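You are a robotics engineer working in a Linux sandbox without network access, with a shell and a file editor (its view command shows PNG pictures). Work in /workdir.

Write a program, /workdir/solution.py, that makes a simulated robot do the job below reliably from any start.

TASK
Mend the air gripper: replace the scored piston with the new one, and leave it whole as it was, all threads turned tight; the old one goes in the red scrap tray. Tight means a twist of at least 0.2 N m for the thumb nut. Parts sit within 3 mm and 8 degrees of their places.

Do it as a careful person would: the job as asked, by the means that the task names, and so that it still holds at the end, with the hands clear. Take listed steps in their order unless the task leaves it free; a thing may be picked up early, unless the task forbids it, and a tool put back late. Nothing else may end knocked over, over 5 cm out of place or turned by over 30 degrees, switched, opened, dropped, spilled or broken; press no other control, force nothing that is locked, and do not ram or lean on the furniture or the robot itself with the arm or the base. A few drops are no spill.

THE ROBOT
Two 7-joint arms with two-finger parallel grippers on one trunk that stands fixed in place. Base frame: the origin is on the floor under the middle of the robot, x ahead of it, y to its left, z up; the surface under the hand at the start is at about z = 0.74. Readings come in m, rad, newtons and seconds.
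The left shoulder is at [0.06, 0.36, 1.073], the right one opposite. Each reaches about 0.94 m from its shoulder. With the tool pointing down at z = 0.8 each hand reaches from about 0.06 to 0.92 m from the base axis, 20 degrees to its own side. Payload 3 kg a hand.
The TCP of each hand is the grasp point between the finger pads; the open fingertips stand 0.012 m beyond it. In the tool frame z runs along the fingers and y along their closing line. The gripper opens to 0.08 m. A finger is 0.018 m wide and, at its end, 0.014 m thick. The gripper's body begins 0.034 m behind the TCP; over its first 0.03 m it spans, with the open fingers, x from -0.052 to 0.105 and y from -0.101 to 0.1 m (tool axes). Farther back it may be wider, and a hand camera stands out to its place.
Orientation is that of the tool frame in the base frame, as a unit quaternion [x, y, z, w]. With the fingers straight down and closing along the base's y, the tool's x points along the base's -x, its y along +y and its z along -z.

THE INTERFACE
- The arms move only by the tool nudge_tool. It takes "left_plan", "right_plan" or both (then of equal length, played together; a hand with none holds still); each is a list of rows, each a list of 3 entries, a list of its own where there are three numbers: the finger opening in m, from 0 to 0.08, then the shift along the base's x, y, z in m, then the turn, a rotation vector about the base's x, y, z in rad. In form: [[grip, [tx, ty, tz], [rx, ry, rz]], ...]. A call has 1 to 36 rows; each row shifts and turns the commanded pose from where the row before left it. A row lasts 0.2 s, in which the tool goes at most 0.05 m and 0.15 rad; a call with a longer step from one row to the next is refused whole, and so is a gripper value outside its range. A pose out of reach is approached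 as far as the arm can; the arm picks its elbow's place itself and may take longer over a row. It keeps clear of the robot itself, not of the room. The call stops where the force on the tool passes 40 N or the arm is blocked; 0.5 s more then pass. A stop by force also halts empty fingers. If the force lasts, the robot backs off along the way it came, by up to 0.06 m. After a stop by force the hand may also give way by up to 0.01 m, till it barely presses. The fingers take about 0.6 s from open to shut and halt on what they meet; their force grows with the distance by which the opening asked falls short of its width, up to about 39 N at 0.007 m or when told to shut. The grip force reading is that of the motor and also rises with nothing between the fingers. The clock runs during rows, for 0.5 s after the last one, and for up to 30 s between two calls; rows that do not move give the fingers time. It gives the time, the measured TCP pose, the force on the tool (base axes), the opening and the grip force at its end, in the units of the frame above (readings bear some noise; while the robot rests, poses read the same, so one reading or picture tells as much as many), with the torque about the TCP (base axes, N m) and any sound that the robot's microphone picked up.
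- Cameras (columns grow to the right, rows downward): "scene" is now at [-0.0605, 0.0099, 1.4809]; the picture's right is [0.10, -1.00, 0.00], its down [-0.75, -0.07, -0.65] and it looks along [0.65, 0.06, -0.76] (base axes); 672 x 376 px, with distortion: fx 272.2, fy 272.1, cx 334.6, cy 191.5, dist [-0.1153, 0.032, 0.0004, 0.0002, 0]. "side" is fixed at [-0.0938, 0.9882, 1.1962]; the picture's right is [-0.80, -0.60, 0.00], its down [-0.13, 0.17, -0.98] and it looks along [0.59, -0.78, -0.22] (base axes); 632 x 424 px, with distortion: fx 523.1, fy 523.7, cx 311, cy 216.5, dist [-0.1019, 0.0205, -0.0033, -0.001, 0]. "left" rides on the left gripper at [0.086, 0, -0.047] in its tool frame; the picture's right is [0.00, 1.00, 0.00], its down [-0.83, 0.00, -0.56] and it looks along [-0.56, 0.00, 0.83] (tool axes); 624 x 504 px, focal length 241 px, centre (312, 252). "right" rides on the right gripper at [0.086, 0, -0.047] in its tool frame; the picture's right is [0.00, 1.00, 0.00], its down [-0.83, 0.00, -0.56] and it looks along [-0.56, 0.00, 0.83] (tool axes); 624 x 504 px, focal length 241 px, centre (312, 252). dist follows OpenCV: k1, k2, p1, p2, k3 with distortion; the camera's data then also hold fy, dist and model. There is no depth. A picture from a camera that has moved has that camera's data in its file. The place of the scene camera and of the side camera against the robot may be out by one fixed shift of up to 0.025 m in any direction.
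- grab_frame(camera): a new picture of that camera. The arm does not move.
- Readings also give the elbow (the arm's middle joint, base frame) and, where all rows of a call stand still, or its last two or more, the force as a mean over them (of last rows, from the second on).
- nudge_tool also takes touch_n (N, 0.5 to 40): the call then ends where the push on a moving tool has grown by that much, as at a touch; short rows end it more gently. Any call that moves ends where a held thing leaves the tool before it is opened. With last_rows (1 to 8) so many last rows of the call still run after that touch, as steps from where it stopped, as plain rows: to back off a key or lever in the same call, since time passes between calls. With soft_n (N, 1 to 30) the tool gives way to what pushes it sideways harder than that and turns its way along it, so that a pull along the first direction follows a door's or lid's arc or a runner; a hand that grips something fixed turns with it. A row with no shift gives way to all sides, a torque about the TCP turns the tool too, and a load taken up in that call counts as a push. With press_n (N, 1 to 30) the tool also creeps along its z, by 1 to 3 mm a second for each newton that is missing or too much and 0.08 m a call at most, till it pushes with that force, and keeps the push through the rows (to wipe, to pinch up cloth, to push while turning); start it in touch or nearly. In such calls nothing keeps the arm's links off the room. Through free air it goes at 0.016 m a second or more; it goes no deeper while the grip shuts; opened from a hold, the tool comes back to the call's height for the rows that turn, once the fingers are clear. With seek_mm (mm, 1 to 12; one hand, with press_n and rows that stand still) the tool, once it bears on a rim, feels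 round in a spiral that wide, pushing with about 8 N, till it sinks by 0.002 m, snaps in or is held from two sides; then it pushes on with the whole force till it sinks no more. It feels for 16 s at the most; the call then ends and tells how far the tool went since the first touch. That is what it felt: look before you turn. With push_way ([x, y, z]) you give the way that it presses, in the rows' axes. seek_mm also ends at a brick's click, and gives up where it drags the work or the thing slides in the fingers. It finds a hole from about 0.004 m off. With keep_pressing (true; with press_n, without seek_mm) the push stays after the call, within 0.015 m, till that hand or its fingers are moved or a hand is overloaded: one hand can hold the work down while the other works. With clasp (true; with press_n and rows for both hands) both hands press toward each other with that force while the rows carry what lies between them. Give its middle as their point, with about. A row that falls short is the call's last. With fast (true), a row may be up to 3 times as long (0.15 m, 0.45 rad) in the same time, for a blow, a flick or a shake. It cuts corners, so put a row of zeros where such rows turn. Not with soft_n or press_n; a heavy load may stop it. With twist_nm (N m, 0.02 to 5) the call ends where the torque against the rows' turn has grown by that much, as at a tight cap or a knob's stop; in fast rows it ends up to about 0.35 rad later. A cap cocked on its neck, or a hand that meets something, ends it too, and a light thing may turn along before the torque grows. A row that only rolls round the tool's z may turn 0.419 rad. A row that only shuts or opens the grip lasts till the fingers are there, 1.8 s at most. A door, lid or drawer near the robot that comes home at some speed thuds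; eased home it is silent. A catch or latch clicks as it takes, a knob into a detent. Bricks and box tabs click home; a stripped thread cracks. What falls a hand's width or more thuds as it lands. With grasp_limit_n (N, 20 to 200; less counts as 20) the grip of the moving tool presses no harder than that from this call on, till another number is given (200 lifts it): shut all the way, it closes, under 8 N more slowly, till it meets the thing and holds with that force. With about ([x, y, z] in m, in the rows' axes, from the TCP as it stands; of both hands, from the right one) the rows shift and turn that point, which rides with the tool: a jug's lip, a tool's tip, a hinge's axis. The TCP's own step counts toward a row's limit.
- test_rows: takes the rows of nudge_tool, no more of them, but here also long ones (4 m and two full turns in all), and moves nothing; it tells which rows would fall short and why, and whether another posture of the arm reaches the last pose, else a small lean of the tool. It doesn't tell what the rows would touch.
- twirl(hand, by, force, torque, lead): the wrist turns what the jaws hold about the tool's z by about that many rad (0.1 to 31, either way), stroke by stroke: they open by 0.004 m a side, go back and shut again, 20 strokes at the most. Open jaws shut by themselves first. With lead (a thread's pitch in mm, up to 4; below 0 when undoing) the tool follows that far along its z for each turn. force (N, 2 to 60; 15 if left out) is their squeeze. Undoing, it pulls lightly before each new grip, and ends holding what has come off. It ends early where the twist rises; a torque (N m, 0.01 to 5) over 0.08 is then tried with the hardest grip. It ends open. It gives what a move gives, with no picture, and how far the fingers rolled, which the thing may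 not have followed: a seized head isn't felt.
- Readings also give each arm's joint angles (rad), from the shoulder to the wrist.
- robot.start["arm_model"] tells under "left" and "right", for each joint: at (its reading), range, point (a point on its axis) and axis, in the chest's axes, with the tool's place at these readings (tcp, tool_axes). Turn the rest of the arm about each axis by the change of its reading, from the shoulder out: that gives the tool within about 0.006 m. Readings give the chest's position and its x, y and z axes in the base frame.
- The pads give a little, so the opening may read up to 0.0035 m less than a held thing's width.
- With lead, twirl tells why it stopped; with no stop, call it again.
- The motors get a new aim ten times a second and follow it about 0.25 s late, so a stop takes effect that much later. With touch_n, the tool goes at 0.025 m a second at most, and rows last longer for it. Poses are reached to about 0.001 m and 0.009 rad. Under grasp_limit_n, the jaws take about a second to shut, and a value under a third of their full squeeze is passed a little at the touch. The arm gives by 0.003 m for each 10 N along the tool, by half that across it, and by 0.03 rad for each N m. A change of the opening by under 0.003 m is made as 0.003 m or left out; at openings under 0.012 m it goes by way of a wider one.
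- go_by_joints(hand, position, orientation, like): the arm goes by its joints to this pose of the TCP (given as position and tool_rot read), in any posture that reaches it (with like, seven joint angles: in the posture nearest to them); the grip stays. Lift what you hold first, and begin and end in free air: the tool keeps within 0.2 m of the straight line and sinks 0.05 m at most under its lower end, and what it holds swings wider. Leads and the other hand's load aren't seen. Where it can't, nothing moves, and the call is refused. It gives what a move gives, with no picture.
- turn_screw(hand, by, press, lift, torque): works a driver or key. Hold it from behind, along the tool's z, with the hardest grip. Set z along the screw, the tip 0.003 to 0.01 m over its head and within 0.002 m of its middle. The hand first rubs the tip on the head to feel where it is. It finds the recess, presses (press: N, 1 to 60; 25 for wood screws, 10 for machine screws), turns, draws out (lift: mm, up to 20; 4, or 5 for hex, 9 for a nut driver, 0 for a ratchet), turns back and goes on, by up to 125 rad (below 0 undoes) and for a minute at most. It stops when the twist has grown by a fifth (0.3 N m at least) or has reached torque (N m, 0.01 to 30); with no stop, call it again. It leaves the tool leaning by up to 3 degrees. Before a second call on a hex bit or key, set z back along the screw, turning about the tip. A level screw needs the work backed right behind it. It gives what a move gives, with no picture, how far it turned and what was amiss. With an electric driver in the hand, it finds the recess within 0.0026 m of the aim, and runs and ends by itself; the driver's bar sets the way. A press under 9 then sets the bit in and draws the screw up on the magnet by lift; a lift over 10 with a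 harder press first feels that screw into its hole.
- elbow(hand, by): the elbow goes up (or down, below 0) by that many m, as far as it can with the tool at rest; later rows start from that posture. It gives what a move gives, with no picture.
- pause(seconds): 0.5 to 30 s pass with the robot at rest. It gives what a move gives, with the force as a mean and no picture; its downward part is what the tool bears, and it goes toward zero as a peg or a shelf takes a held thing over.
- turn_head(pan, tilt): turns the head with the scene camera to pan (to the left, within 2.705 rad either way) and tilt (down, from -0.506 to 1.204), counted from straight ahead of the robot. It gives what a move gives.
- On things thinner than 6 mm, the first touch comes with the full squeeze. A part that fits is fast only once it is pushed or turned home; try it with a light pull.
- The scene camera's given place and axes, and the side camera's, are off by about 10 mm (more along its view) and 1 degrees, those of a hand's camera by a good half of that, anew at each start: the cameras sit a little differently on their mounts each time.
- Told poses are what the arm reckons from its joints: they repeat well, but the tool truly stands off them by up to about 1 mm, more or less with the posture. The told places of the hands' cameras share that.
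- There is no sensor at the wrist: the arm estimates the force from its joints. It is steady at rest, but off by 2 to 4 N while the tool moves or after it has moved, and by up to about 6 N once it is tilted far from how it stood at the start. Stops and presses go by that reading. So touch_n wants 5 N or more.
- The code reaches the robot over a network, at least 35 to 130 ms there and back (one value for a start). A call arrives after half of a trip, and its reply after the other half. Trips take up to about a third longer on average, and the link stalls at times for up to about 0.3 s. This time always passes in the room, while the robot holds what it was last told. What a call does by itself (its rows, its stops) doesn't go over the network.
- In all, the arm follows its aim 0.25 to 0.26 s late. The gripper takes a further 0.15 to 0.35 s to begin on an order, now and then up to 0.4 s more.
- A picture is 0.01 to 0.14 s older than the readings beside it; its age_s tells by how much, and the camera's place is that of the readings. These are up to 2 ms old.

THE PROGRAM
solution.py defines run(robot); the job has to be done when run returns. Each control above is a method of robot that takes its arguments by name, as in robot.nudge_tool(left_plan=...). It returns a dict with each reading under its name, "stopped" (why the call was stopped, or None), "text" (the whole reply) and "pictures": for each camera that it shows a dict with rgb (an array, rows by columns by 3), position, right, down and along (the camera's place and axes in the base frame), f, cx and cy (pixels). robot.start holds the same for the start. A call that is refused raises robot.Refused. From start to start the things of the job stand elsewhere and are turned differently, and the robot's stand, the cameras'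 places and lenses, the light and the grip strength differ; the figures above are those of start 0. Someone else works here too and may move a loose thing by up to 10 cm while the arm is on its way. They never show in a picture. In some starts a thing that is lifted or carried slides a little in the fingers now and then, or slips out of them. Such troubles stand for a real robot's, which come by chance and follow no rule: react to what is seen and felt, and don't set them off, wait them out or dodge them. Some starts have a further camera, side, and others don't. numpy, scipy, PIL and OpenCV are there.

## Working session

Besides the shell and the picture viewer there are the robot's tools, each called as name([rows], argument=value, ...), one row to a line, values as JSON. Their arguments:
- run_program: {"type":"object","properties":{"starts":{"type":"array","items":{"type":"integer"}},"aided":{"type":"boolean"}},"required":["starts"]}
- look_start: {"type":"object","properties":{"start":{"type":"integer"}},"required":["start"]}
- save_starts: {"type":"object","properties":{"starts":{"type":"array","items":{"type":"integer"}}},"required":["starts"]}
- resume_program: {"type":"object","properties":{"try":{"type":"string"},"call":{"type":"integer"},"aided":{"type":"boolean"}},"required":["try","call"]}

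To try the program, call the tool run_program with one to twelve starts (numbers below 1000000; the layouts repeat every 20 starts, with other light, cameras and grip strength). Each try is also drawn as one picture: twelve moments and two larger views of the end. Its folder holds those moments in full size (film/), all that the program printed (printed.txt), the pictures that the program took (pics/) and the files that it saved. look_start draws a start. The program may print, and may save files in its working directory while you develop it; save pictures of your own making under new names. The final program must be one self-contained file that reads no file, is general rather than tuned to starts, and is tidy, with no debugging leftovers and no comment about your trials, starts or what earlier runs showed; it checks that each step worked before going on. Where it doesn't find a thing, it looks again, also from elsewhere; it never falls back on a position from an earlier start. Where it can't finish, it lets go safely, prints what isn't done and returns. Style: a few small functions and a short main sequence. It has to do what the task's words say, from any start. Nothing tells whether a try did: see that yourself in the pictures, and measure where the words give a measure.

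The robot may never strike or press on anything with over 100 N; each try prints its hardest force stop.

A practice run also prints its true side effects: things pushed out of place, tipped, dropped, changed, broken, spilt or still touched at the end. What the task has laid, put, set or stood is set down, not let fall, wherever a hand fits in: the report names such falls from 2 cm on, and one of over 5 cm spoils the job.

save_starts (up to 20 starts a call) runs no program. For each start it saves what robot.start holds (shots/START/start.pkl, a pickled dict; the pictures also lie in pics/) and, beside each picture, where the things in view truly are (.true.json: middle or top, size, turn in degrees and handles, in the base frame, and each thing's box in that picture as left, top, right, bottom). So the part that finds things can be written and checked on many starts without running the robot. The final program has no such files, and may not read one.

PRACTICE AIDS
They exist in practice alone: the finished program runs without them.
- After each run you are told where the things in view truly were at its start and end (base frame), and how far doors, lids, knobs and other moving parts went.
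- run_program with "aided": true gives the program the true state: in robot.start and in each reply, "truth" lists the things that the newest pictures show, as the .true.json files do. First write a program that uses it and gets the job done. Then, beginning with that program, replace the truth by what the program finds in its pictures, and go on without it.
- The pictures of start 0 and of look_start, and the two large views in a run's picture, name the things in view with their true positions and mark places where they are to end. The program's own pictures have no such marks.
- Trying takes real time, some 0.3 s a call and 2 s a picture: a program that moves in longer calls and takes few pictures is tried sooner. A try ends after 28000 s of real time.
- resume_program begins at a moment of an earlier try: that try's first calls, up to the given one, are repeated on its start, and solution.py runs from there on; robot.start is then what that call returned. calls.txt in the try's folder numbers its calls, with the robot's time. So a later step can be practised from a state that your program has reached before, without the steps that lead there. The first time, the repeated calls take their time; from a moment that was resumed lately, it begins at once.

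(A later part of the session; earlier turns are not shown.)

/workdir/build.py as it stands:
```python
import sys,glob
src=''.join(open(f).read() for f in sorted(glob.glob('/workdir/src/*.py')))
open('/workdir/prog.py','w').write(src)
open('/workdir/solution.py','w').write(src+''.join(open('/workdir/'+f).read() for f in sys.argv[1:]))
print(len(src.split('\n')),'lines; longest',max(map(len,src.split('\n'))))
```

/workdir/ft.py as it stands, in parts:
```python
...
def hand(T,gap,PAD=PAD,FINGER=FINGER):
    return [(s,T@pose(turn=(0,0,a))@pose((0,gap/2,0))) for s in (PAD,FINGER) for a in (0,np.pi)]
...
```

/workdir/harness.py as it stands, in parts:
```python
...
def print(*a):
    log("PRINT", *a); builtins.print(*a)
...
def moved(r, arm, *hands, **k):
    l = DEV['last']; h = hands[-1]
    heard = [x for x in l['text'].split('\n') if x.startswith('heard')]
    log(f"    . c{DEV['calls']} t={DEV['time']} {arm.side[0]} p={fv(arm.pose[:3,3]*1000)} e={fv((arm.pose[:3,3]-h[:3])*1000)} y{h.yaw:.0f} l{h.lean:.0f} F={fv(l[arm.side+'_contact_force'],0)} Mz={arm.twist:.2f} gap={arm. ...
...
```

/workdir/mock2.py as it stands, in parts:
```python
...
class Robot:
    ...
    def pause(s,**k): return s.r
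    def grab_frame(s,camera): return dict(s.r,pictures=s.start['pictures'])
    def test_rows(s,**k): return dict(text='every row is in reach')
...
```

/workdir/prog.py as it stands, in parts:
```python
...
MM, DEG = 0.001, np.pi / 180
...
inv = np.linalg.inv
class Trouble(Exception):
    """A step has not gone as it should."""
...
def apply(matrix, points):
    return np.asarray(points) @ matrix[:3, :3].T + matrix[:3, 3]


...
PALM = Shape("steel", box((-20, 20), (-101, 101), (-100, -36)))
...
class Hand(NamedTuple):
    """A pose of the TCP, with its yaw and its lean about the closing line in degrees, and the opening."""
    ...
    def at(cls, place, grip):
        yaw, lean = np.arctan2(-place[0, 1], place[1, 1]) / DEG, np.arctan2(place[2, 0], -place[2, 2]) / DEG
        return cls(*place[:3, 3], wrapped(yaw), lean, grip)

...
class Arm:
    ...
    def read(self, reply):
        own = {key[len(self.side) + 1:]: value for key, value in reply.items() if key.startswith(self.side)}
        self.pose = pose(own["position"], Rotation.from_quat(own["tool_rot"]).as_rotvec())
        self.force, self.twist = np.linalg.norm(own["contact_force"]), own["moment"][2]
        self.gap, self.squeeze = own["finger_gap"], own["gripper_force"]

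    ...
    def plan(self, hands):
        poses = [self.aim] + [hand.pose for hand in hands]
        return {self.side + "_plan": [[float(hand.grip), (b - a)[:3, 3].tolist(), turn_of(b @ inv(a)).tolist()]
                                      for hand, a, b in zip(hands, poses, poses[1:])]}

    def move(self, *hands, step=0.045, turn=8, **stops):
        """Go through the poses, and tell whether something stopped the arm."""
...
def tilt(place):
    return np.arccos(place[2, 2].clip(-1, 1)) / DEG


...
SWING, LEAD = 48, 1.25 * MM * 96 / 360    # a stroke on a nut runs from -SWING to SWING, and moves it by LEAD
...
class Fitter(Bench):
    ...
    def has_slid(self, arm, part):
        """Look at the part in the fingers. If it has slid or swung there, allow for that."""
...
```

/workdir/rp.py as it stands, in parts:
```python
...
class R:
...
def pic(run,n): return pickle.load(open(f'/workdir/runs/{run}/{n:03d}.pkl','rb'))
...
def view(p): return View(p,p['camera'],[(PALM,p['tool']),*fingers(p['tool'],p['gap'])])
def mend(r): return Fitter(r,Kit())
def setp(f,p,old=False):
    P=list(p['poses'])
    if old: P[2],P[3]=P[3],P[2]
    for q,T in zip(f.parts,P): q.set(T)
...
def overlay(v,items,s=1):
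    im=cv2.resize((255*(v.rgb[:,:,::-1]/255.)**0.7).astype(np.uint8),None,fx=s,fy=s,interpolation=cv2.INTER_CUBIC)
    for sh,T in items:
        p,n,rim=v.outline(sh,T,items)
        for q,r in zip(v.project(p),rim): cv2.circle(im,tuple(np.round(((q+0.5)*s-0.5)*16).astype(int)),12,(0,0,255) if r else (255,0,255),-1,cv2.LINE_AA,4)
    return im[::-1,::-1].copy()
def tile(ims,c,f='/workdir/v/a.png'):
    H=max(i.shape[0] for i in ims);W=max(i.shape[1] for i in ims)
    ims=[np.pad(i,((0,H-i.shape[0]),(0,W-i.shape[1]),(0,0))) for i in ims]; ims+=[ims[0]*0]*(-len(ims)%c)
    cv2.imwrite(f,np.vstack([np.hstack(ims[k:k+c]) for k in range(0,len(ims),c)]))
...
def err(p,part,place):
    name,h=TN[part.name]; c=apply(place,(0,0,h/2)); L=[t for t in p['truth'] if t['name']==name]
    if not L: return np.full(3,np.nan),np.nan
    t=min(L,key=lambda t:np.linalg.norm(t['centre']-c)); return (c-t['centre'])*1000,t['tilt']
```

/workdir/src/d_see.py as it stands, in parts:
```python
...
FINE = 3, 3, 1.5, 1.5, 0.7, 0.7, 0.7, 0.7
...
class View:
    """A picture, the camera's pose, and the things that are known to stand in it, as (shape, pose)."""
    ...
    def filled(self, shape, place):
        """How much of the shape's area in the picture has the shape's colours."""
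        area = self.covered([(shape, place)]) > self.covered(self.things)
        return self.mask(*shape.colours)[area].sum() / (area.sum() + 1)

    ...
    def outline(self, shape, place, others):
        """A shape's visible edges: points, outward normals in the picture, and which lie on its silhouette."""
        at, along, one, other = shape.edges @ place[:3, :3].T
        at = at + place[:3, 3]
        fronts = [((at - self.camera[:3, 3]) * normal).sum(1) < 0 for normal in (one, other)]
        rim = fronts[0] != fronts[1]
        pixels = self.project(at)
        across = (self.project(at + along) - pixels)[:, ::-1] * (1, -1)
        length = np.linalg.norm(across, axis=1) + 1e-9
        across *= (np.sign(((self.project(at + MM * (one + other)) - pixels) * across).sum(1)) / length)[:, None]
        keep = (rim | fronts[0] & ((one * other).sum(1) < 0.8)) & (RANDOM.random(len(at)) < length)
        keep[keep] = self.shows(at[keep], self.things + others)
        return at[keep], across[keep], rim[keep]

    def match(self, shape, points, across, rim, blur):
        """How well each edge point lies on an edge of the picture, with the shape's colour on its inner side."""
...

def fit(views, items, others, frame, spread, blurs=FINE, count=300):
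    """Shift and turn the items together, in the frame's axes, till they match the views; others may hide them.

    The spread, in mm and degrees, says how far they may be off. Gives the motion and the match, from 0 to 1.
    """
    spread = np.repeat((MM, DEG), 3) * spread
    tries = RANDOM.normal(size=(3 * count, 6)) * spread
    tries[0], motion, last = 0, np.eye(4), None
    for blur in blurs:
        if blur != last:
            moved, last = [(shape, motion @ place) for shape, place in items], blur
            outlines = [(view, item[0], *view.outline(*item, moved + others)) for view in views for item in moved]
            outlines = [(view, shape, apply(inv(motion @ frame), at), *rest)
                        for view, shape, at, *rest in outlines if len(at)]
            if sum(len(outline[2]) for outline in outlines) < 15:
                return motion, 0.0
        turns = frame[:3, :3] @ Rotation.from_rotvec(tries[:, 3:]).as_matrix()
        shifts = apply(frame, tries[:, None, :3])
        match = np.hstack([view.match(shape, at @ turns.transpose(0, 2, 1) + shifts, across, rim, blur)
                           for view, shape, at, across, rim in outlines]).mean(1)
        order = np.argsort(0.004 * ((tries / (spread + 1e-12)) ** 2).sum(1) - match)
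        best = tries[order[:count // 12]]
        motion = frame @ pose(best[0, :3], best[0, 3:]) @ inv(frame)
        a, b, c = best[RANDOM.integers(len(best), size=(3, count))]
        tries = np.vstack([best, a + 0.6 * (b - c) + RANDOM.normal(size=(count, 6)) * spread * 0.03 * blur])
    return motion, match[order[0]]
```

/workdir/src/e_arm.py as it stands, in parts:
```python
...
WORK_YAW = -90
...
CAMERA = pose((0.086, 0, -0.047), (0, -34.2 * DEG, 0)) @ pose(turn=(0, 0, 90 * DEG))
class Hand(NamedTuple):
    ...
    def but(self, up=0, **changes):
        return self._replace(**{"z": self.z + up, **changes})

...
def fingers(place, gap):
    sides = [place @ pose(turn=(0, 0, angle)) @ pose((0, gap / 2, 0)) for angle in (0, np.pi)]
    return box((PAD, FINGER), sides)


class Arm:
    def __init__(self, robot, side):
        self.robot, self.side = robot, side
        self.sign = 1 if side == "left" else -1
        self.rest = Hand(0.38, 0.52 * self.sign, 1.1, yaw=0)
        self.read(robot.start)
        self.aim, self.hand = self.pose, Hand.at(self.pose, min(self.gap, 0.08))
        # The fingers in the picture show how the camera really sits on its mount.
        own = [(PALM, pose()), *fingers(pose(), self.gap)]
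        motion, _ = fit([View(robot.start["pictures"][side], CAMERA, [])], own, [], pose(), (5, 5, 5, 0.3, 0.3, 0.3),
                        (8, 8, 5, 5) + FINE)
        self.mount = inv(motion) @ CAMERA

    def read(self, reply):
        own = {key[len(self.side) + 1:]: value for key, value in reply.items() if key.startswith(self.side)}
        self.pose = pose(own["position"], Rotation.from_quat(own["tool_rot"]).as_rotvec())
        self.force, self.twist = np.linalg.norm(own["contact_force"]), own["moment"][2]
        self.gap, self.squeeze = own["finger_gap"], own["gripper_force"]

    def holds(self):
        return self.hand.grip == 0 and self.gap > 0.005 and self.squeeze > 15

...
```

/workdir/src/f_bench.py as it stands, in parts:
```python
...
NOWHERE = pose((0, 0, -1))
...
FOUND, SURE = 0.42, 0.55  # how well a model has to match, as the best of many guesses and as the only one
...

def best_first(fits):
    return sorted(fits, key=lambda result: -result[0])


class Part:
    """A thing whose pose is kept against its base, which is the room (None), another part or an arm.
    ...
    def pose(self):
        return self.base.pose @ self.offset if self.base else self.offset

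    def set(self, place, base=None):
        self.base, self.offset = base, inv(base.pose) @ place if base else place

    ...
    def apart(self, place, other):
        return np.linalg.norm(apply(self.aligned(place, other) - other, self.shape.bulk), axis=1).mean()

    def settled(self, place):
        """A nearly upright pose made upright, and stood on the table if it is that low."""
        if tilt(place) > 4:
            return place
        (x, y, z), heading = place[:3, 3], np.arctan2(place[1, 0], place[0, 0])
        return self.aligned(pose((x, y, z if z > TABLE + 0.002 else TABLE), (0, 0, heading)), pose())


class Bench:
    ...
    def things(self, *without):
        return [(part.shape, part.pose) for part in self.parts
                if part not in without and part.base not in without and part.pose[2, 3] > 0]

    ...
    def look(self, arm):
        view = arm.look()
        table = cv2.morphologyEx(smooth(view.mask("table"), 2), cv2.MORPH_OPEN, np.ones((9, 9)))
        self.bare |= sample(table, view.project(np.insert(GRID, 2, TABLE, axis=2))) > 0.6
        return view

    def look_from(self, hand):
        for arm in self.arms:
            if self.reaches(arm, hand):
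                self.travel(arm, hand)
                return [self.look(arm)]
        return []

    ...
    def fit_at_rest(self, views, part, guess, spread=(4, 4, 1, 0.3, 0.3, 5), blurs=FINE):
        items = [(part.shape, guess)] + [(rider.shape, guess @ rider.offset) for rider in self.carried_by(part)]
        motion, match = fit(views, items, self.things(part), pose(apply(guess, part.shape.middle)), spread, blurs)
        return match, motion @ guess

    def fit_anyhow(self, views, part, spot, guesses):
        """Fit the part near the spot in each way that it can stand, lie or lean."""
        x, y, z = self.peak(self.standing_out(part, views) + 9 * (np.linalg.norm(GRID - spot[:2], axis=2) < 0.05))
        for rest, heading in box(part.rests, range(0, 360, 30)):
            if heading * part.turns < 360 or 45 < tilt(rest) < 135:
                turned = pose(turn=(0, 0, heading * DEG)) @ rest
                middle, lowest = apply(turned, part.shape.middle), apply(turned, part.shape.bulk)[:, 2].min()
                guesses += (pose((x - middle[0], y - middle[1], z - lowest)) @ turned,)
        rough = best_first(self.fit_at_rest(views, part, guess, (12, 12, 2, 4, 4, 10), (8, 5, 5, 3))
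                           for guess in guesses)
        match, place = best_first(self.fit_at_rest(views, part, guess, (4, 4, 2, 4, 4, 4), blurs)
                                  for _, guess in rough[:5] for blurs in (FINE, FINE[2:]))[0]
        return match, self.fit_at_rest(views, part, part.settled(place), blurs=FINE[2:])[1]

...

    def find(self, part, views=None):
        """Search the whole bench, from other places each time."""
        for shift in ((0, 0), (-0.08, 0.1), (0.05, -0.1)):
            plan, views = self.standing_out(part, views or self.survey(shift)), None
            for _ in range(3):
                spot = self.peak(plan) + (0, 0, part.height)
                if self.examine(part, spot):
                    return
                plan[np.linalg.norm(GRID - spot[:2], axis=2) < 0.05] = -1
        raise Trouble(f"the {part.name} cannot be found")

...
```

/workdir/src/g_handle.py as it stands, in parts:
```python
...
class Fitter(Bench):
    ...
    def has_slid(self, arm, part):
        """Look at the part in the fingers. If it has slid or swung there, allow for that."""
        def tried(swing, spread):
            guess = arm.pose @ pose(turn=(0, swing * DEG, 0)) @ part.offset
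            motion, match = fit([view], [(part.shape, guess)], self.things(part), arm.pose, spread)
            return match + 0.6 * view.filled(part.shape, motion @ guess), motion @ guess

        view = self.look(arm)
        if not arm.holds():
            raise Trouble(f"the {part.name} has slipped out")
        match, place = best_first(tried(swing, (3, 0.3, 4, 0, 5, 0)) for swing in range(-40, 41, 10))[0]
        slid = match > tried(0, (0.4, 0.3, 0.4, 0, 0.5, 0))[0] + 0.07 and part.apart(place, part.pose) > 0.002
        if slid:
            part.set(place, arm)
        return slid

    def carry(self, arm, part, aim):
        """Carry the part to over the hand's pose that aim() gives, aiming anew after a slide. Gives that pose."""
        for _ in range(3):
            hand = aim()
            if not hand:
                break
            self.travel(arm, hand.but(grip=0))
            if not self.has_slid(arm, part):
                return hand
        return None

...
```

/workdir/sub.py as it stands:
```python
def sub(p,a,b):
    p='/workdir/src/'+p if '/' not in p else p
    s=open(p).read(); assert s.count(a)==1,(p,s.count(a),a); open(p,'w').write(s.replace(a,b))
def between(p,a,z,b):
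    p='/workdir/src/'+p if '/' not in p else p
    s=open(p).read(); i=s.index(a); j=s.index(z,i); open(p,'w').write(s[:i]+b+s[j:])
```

```bash
cd /workdir; grep -B1 "hold SLID" runs/017_start21/log.txt runs/017_start31/log.txt | grep pic; cat > t24.py <<'EOF'
from rp import *
import re
ims=[]
f=mend(R(21))
for run,i in (('017_start21',8),('017_start31',4)):
    L=open(f'runs/{run}/log.txt').read().split('\n')
    for a,l in enumerate(L):
        if 'hold SLID' in l:
            k=int(L[a-1].split()[1]); p=pic(run,k); q=pic(run,k+1); setp(f,p); v=view(p)
            g=f.parts[i]; ims.append(overlay(v,[(g.shape,g.pose)]))
            print(k,p['tool'][:3,3]*1000,Hand.at(p['tool'],0)[3:5],[(t['name'],np.round(np.array(t['centre'])*1000),t['yaw'],t['tilt']) for t in p['truth'] if t['name'] in('guide plate','cover plate')])
tile(ims,3)
EOF
timeout 200 python3 t24.py; grep -v '^   pic' runs/017_start21/log.txt | awk '/BRING cover plate -> air/{n++} n>0' | cut -c1-170 | head -52
```

```text
runs/017_start21/log.txt-   pic 73 c518
runs/017_start21/log.txt-   pic 74 c523
runs/017_start21/log.txt-   pic 78 c547
73 [620.3 167.2 908.2] (np.float64(-89.67589535030419), np.float64(-0.08081083474058486)) [('guide plate', array([620., 100., 813.]), -90.0, 0), ('cover plate', array([600., 186., 899.]), -90.0, 1)]
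74 [510.4 270.  767. ] (np.float64(-90.1339313867013), np.float64(31.612244409273597)) [('guide plate', array([620., 100., 813.]), -90.0, 0), ('cover plate', array([491., 293., 763.]), -90.0, 13)]
78 [619.9 166.4 916.4] (np.float64(-89.67376237758907), np.float64(-3.321942042341257)) [('guide plate', array([620., 100., 813.]), -90.0, 0), ('cover plate', array([621., 128., 900.]), -89.0, 9)]
BRING cover plate -> air gripper t=843.7 c501 wall=1678
  examine cover plate [440 103 744]
    . c503 t=847.9 l p=[440.4 103.3 870.7] e=[0.4 0.2 -0.4] y0 l0 F=[1 -0 0] Mz=-0.06 gap=80.0  
    . c507 t=852.7 l p=[440.2 102.5 870.8] e=[0.2 -0.6 -0.3] y-90 l0 F=[-0 -1 4] Mz=0.01 gap=80.0  
  fit 1.01 moved 0.4 cover plate at [440 103 744] h0 t0 ERR [-0.2 0.1 -0.4] true y-90.0 t0
  examined -> True cover plate at [440 103 744] h0 t0 ERR [-0.2 0.1 0.0] true y-90.0 t0
    . c511 t=856.8 l p=[439.0 169.1 780.7] e=[-0.6 -0.0 -0.3] y-90 l0 F=[-0 -0 3] Mz=-0.01 gap=74.0  
    . c512 t=858.7 l p=[439.8 169.4 753.3] e=[0.2 0.3 0.0] y-90 l0 F=[0 -1 3] Mz=0.03 gap=74.0  
    . c513 t=860.5 l p=[439.6 169.3 753.3] e=[0.0 0.2 0.0] y-90 l0 F=[0 -1 2] Mz=0.04 gap=13.5  
    . c515 t=861.8 l p=[439.3 169.5 762.9] e=[-0.3 0.4 -0.1] y-90 l0 F=[-2 0 -1] Mz=-0.10 gap=13.5  
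    . c516 t=865.1 l p=[620.4 166.9 908.2] e=[0.3 -0.3 -0.6] y-90 l-0 F=[-0 -1 2] Mz=0.01 gap=13.5  
  hold SLID 0.42 vs 0.66 by 43.7 cover plate at [621 95 938] h0 t32 ERR [20.7 -91.0 39.2] true y-90.0 t1
    . c520 t=869.0 l p=[620.4 167.3 908.7] e=[0.3 0.1 -0.1] y-90 l-0 F=[-0 -0 1] Mz=-0.01 gap=13.5  
    . c521 t=871.6 l p=[510.3 269.9 767.0] e=[0.3 -0.1 0.9] y-90 l32 F=[0 0 4] Mz=0.01 gap=13.2  
  hold SLID 0.51 vs 0.86 by 34.6 cover plate at [510 196 786] h-0 t30 ERR [19.3 -96.9 22.6] true y-90.0 t13
    . c525 t=875.4 l p=[510.4 269.6 776.0] e=[0.4 -0.4 -0.6] y-90 l32 F=[-0 -2 -0] Mz=-0.14 gap=13.2  
    . c526 t=877.8 l p=[439.9 179.5 776.7] e=[-0.1 -0.5 0.9] y-90 l50 F=[3 -1 4] Mz=0.11 gap=13.5  
  hold ok 0.45 vs 0.52 by 0.0 cover plate at [440 104 771] h0 t11 ERR [20.4 -100.3 -6.3] true y-90.0 t23
    . c529 t=881.9 l p=[439.9 180.5 767.6] e=[-0.1 0.5 11.8] y-90 l50 F=[2 -2 1] Mz=-0.01 gap=13.5  STOP stopped in row 9 (left hand): the force on the tool changed by as
  lowered ok short 1.8
    . c530 t=883.4 l p=[440.0 180.5 768.0] e=[0.1 0.0 0.4] y-90 l50 F=[2 -2 2] Mz=0.03 gap=33.5  
  examine cover plate [440 105 762]
    . c532 t=887.5 l p=[440.4 104.7 889.5] e=[0.2 0.1 0.5] y0 l0 F=[-1 0 2] Mz=0.00 gap=80.0  
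    . c536 t=892.4 l p=[440.8 104.9 889.6] e=[0.6 0.3 0.6] y-90 l0 F=[-0 -1 3] Mz=-0.01 gap=80.0  
  fit 0.17 moved 11.2 cover plate at [430 106 762] h8 t11 ERR [9.9 -104.3 17.6] true y-90.0 t0
  fit 0.53 moved 3.0 cover plate at [419 184 748] h-0 t10 ERR [-0.7 -26.4 4.5] true y-90.0 t0
  anyhow 0.49 cover plate at [419 184 748] h-0 t10 ERR [-0.7 -26.4 4.5] true y-90.0 t0
  examined -> True cover plate at [419 184 748] h-0 t10 ERR [-0.7 -26.4 4.5] true y-90.0 t0
    . c540 t=902.4 l p=[419.2 249.7 782.4] e=[-0.5 -0.5 -0.1] y-91 l-12 F=[-1 -1 2] Mz=0.11 gap=74.0  
    . c541 t=904.4 l p=[419.7 250.5 754.1] e=[0.0 0.3 -0.3] y-91 l-12 F=[2 -1 2] Mz=0.09 gap=74.0  
    . c542 t=906.3 l p=[419.5 250.6 754.2] e=[-0.2 0.4 -0.2] y-91 l-12 F=[0 0 7] Mz=0.09 gap=53.7  
    . c544 t=908.1 l p=[419.6 250.3 774.2] e=[-0.1 0.1 -0.1] y-91 l-12 F=[2 -0 2] Mz=0.00 gap=53.7  
    . c545 t=911.4 l p=[620.2 166.4 916.5] e=[1.0 0.0 0.1] y-90 l-3 F=[-0 0 1] Mz=0.07 gap=53.7  
  hold SLID 0.74 vs 1.06 by 10.5 cover plate at [620 106 896] h-0 t11 ERR [-0.5 -22.3 -4.0] true y-89.0 t9
    . c549 t=916.0 l p=[619.1 166.6 927.2] e=[-0.1 0.2 -0.5] y-90 l-3 F=[-1 -2 -0] Mz=0.10 gap=53.7  
    . c550 t=919.0 l p=[520.3 249.0 764.7] e=[0.3 -1.0 -0.3] y-90 l-13 F=[1 -1 1] Mz=0.10 gap=53.7  
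  hold ok 1.07 vs 1.08 by 0.0 cover plate at [521 186 756] h-0 t4 ERR [-0.5 -21.9 -0.1] true y-89.0 t2
    . c553 t=924.9 l p=[520.9 249.6 754.2] e=[0.9 -0.4 9.2] y-90 l-13 F=[1 1 2] Mz=0.20 gap=53.7  STOP stopped in row 11 (left hand): the force on the tool changed by as 
  lowered ok short -0.8
    . c554 t=926.3 l p=[520.8 249.7 754.2] e=[-0.1 0.1 0.0] y-90 l-13 F=[2 1 1] Mz=0.16 gap=73.7  
  examine cover plate [521 186 744]
    . c556 t=930.1 l p=[519.9 186.1 871.1] e=[-1.3 -0.1 0.0] y-0 l0 F=[-1 -1 2] Mz=-0.10 gap=79.8  
    . c560 t=935.0 l p=[521.1 185.9 871.3] e=[-0.1 -0.3 0.2] y-90 l0 F=[0 -1 2] Mz=0.04 gap=79.8  
  fit 0.77 moved 11.8 cover plate at [521 198 744] h1 t0 ERR [0.1 -11.0 -0.4] true y-89.0 t0
  fit 1.03 moved 0.7 cover plate at [521 209 743] h1 t0 ERR [0.1 0.3 -0.7] true y-89.0 t0
  anyhow 1.03 cover plate at [521 209 743] h1 t0 ERR [0.1 0.3 -0.7] true y-89.0 t0
  examined -> True cover plate at [521 209 744] h1 t0 ERR [0.1 0.3 0.0] true y-89.0 t0
    . c564 t=945.3 l p=[519.4 275.9 780.7] e=[-0.8 0.6 -0.3] y-89 l0 F=[0 -1 3] Mz=0.20 gap=73.7  
    . c565 t=947.3 l p=[520.3 275.5 753.6] e=[0.1 0.2 0.3] y-89 l0 F=[-0 -1 3] Mz=0.11 gap=73.7  
    . c566 t=949.3 l p=[520.2 275.7 753.1] e=[0.0 0.4 -0.2] y-89 l0 F=[-0 -0 4] Mz=0.11 gap=53.7  
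    . c568 t=950.7 l p=[519.9 275.3 762.8] e=[-0.3 -0.0 -0.1] y-89 l0 F=[2 -2 0] Mz=-0.05 gap=53.7  
    . c569 t=953.3 l p=[620.1 167.8 908.2] e=[-0.0 0.4 -0.4] y-90 l-0 F=[-1 -1 0] Mz=0.12 gap=53.7  
```

View /workdir/v/a.png

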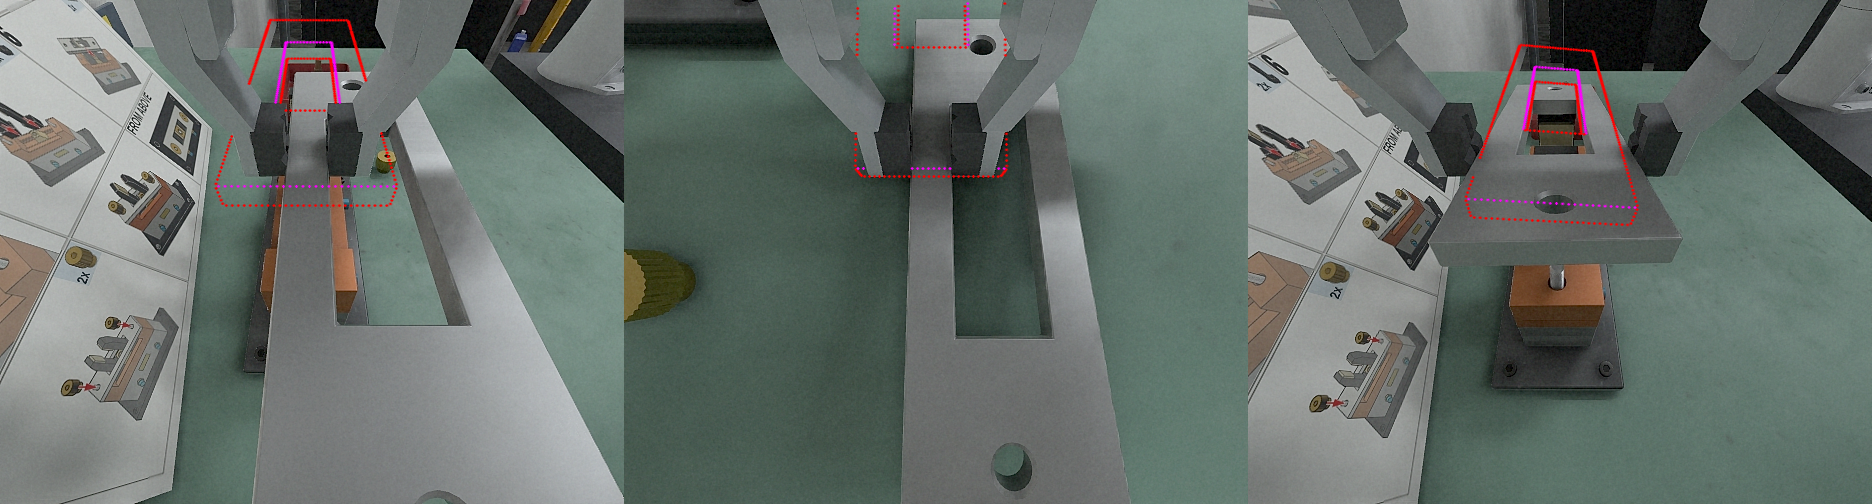

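```bash
cd /workdir; cp -r src src_017; cat > e1.py <<'EOF'
from sub import *
D,E,F,G,H='d_see.py','e_arm.py','f_bench.py','g_handle.py','h_main.py'
sub(D,'''"""A shape's visible edges: points, outward normals in the picture, and which lie on its silhouette."""''',
 '''"""A shape's visible edges: points, their outward normals, which lie on its silhouette, and their length."""''')
sub(D,"return at[keep], across[keep], rim[keep]","return at[keep], across[keep], rim[keep], length[keep].clip(1, 40).sum()")
sub(D,'''def fit(views,''','''class Fit(NamedTuple):
    """A model's place, how well it matches the pictures, from 0 to 1, and along how many pixels of outline."""
    place: np.ndarray
    match: float = 0
    length: float = 0


def best_first(fits, merit=lambda found: 0):
    """Rank the fits. One that shows much less outline than another counts for less."""
    fits = list(fits)
    ample = 0.7 * max(found.length for found in fits) + 1
    return sorted(fits, key=lambda found: -found.match * min(found.length / ample, 1) - merit(found))


def fit(views,''')
sub(D,"say how far they may be off. Gives the motion and the match, from 0 to 1.","say how far they may be off. Gives the fit of the first.") if False else None
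sub(D,"Gives the motion and the match, from 0 to 1.","Gives the fit of the first item.")
sub(D,"return motion, 0.0","return Fit(moved[0][1])")
sub(D,"for view, shape, at, across, rim in outlines]).mean(1)","for view, shape, at, across, rim, _ in outlines]).mean(1)")
sub(D,"    return motion, match[order[0]]\n\n\n","    return Fit(motion @ items[0][1], match[order[0]], sum(outline[-1] for outline in outlines))\n")
between(E,"        own = [(PALM, pose()), *fingers(pose(), self.gap)]","\n    def read(",'''        view, own = View(robot.start["pictures"][side], CAMERA, []), [(PALM, pose()), *fingers(pose(), self.gap)]
        self.mount = inv(fit([view], own, [], pose(), (5, 5, 5, 0.3, 0.3, 0.3), (8, 8, 5, 5) + FINE).place) @ CAMERA
''')
sub(F,'''def best_first(fits):
    return sorted(fits, key=lambda result: -result[0])


''','')
sub(F,'''        motion, match = fit(views, items, self.things(part), pose(apply(guess, part.shape.middle)), spread, blurs)
        return match, motion @ guess
''','''        return fit(views, items, self.things(part), pose(apply(guess, part.shape.middle)), spread, blurs)
''')
between(F,"        rough = best_first(","\n    def find(",'''        off = max(12, part.shape.size.max() / MM / 7)
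        rough = best_first(self.fit_at_rest(views, part, guess, (off, off, 2, 4, 4, 10), (8, 5, 5, 3))
                           for guess in guesses)
        best = best_first(self.fit_at_rest(views, part, found.place, (4, 4, 2, 4, 4, 4), blurs)
                          for found in rough[:5] for blurs in (FINE, FINE[2:]))[0]
        return best._replace(place=self.fit_at_rest(views, part, part.settled(best.place), blurs=FINE[2:]).place)

    def examine(self, part, spot, *expected):
        """Look at a spot from two sides, and tell whether the part is there."""
        above = Hand(*spot).but(up=0.07 + part.shape.size.max() / 3)
        sides = (view for yaw in (0, WORK_YAW, -45, -135, 45) for view in self.look_from(above.but(yaw=yaw)))
        views = list(itertools.islice(sides, 2))
        found = self.fit_at_rest(views, part, *expected) if expected else Fit(NOWHERE)
        if views and (found.match < SURE or part.apart(found.place, *expected) > 0.004):
            found = self.fit_anyhow(views, part, spot, expected)
        part.set(part.settled(found.place) if found.match > FOUND else NOWHERE)
        return found.match > FOUND
''')
between(G,"        def tried(swing, spread):","\n    def carry(",'''        def tried(swing, spread):
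            guess = arm.pose @ pose(turn=(0, swing * DEG, 0)) @ part.offset
            return fit([view], [(part.shape, guess)], self.things(part), arm.pose, spread)

        view = self.look(arm)
        if not arm.holds():
            raise Trouble(f"the {part.name} has slipped out")
        still = tried(0, (0.4, 0.3, 0.4, 0, 0.5, 0))
        best = best_first([still] + [tried(swing, (3, 0.3, 4, 0, 5, 0)) for swing in range(-40, 41, 10)],
                          lambda found: 0.6 * view.filled(part.shape, found.place) + 0.07 * (found is still))[0]
        slid = part.apart(best.place, part.pose) > 0.002 and best is not still
        if slid:
            part.set(best.place, arm)
        return slid
''')
EOF
cat sub.py; python3 e1.py; python3 build.py; sed -i 's/p,n,rim=v.outline/p,n,rim,_=v.outline/' rp.py
```

```text
def sub(p,a,b):
    p='/workdir/src/'+p if '/' not in p else p
    s=open(p).read(); assert s.count(a)==1,(p,s.count(a),a); open(p,'w').write(s.replace(a,b))
def between(p,a,z,b):
    p='/workdir/src/'+p if '/' not in p else p
    s=open(p).read(); i=s.index(a); j=s.index(z,i); open(p,'w').write(s[:i]+b+s[j:])
876 lines; longest 119
```

```bash
cd /workdir; nproc; cat > t25.py <<'EOF'
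from rp import *
from multiprocessing import Pool
cv2.setNumThreads(1)
def job(run):
    f=mend(R(0)); arm=f.arms[0]; arm.holds=lambda:True; res=[]
    L=open(f'runs/{run}/log.txt').read().split('\n')
    for a,l in enumerate(L):
        if not l.startswith('  hold '): continue
        n=int(L[a-1].split()[1]); p=pic(run,n); setp(f,p); v=view(p)
        part=min([q for q in f.parts[2:] if f' {q.name} at' in l],key=lambda q:np.linalg.norm(apply(q.pose,q.grip)-p['tool'][:3,3]))
        if part.name=='guide plate': f.parts[5].set(f.parts[5].pose,part)
        T=part.pose; e,tt=err(p,part,T); good=np.linalg.norm(e)<2.5 and abs(tt-tilt(T))<3
        arm.pose=p['tool']; f.look=lambda a:v; out=[]; bad=0
        for k,M in enumerate((pose(),pose((0,0,-0.004)),pose(turn=(0,14*DEG,0)),pose(turn=(0,-14*DEG,0)),pose(turn=(0,-30*DEG,0)))):
            if k and (not good or n%3): break
            part.set(arm.pose@M@inv(arm.pose)@T,arm); s=f.has_slid(arm,part); d=part.apart(part.pose,T)*1000
            out.append(f"{'S' if s else '-'} {d:4.1f} t{tilt(part.pose):2.0f}")
            bad+= (s if k==0 else d>4.5)
        part.set(T)
        res.append(f"{run[4:]} {n} {part.name:14} {'good' if good else f'OFF {e} t{tt}'} {'BAD' if bad and good else ''} "+' | '.join(out))
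    return res
with Pool(int(sys.argv[1])) as P:
    for r in P.imap(job,sys.argv[2:]): print('\n'.join(r),flush=True)
EOF
OMP_NUM_THREADS=1 timeout 560 python3 t25.py 4 017_start26 017_start27 017_start21 017_start31 > o1.txt; wc -l o1.txt; grep "BAD\|OFF" o1.txt
```

```text
2
70 o1.txt
start26 39 guide plate    OFF [0.1  0.97 8.61] t1  S  9.3 t 0
start26 60 guide plate    OFF [-0.65  2.31 -1.29] t9  S  7.9 t 6
start27 38 guide plate    OFF [ 0.05  2.29 -1.77] t9  S  9.8 t 7
start27 39 guide plate    good BAD S  2.2 t 1 | S  3.2 t 1 | S  3.6 t 1 | S  2.2 t 1 | S  2.2 t 1
start27 59 guide plate    OFF [ 0.32  1.22 -6.53] t9  S  9.9 t 9
start21 73 cover plate    OFF [ 20.66 -84.97  -0.01] t1  S 34.7 t21
start21 74 cover plate    OFF [  19.17 -100.17   -8.39] t13  -  0.0 t 0
start21 75 cover plate    OFF [  20.44 -100.29   -6.29] t23  S 44.4 t18
start21 78 cover plate    OFF [ -0.09 -26.97   0.61] t9  S  9.6 t11
start21 79 cover plate    OFF [ -0.48 -21.88  -0.07] t2  -  0.0 t 4
```

```bash
cd /workdir; cat > exp_nut.py <<'EOF'


# ===== experiment
def run(robot):
    arm, other = Arm(robot, "left"), Arm(robot, "right")
    other.move(other.rest)
    nuts = sorted([t for t in robot.start['truth'] if t['name'] == 'thumb nut'], key=lambda t: t['centre'][1])
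    def yaw(c):
        g = robot.grab_frame(camera='left')
        L = [t for t in g['truth'] if t['name'] == 'thumb nut']
        t = min(L, key=lambda t: np.linalg.norm(np.array(t['centre'])[:2] - c[:2]))
        return t['yaw']
    c = np.array(nuts[1]['centre'])
    if abs(c[0] - 0.57) < 0.01 and abs(c[1] - 0.22) < 0.01:
        arm.move(Hand(0.45, 0.2, 0.9))
        for y_, lean in ((0, 0), (-90, 0), (-180, 0), (60, 0), (-90, 40), (-90, -25)):
            out = []
            for ang in (-70, -45, -20, 0, 20):
                for r in np.arange(0.38, 0.2, -0.01):
                    h = Hand(0, 0, 0.76, y_, lean); w = apply(h.pose, (0, 0, -0.2))
                    h = h.but(x=0.06 + r * np.cos(ang * DEG) - w[0], y=0.36 + r * np.sin(ang * DEG) - w[1])
                    rows = [Hand(*np.add(arm.hand, h) / 2), h] + [h.but(z=z) for z in (0.8, 0.85, 0.9, 1.0)]
                    t = robot.test_rows(**arm.plan(rows))['text']
                    if 'every row' not in t: break
                out.append(f"{ang}: {r:.2f} {t.split('(')[1][:22] if '(' in t else ''}")
            print(y_, lean, ' | '.join(out))
    h = Hand(c[0], c[1], 0.8575, grip=0.035)
    arm.move(h.but(z=1.0)); arm.move(h.but(yaw=-138, up=0.03)); arm.move(h.but(yaw=-138), step=0.01)
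    def regrip(y, z):
        o = arm.hand.but(grip=0.0345); s = Hand(c[0], c[1], z, y, grip=0.0345)
        arm.move(o, s.but(yaw=o.yaw), s, s.but(grip=0), turn=24)
    n = 7; z = 0.8575
    for k in range(n):
        regrip(-138, z); sq = arm.squeeze; arm.move(arm.hand.but(yaw=-42 - (k == 0) * (int(c[1] * 1000 + sq * 100) % 80)), turn=24); z += LEAD
    out = []; stops = 0
    for k in range(14):
        z = max(z - LEAD, 0.8575); regrip(-42, z); t0 = robot.pause(seconds=0.5)['time']
        r = robot.twirl(hand='left', by=1.6, torque=0.3, lead=1.25)
        arm.read(r); arm.hand, arm.aim = Hand.at(arm.pose, arm.gap), arm.pose
        hit = 'torque asked' in (r['stopped'] or '')
        out.append(f"{r['fingers rolled']:.2f}/{r['strokes']}/{arm.hand.yaw:.0f}/{r['time']-t0:.0f}s" + (f" T{yaw(c):.0f}" if hit else f" {r['stopped'][:40]}" if r['stopped'] else ''))
        stops = stops + 1 if hit else 0
        if stops == 2: break
    print('squeeze', sq, ' '.join(out), 'END', yaw(c))
    arm.move(arm.hand.but(grip=0.035)); arm.move(arm.hand.but(z=0.95))
EOF
python3 build.py exp_nut.py
```

```text
876 lines; longest 119
```

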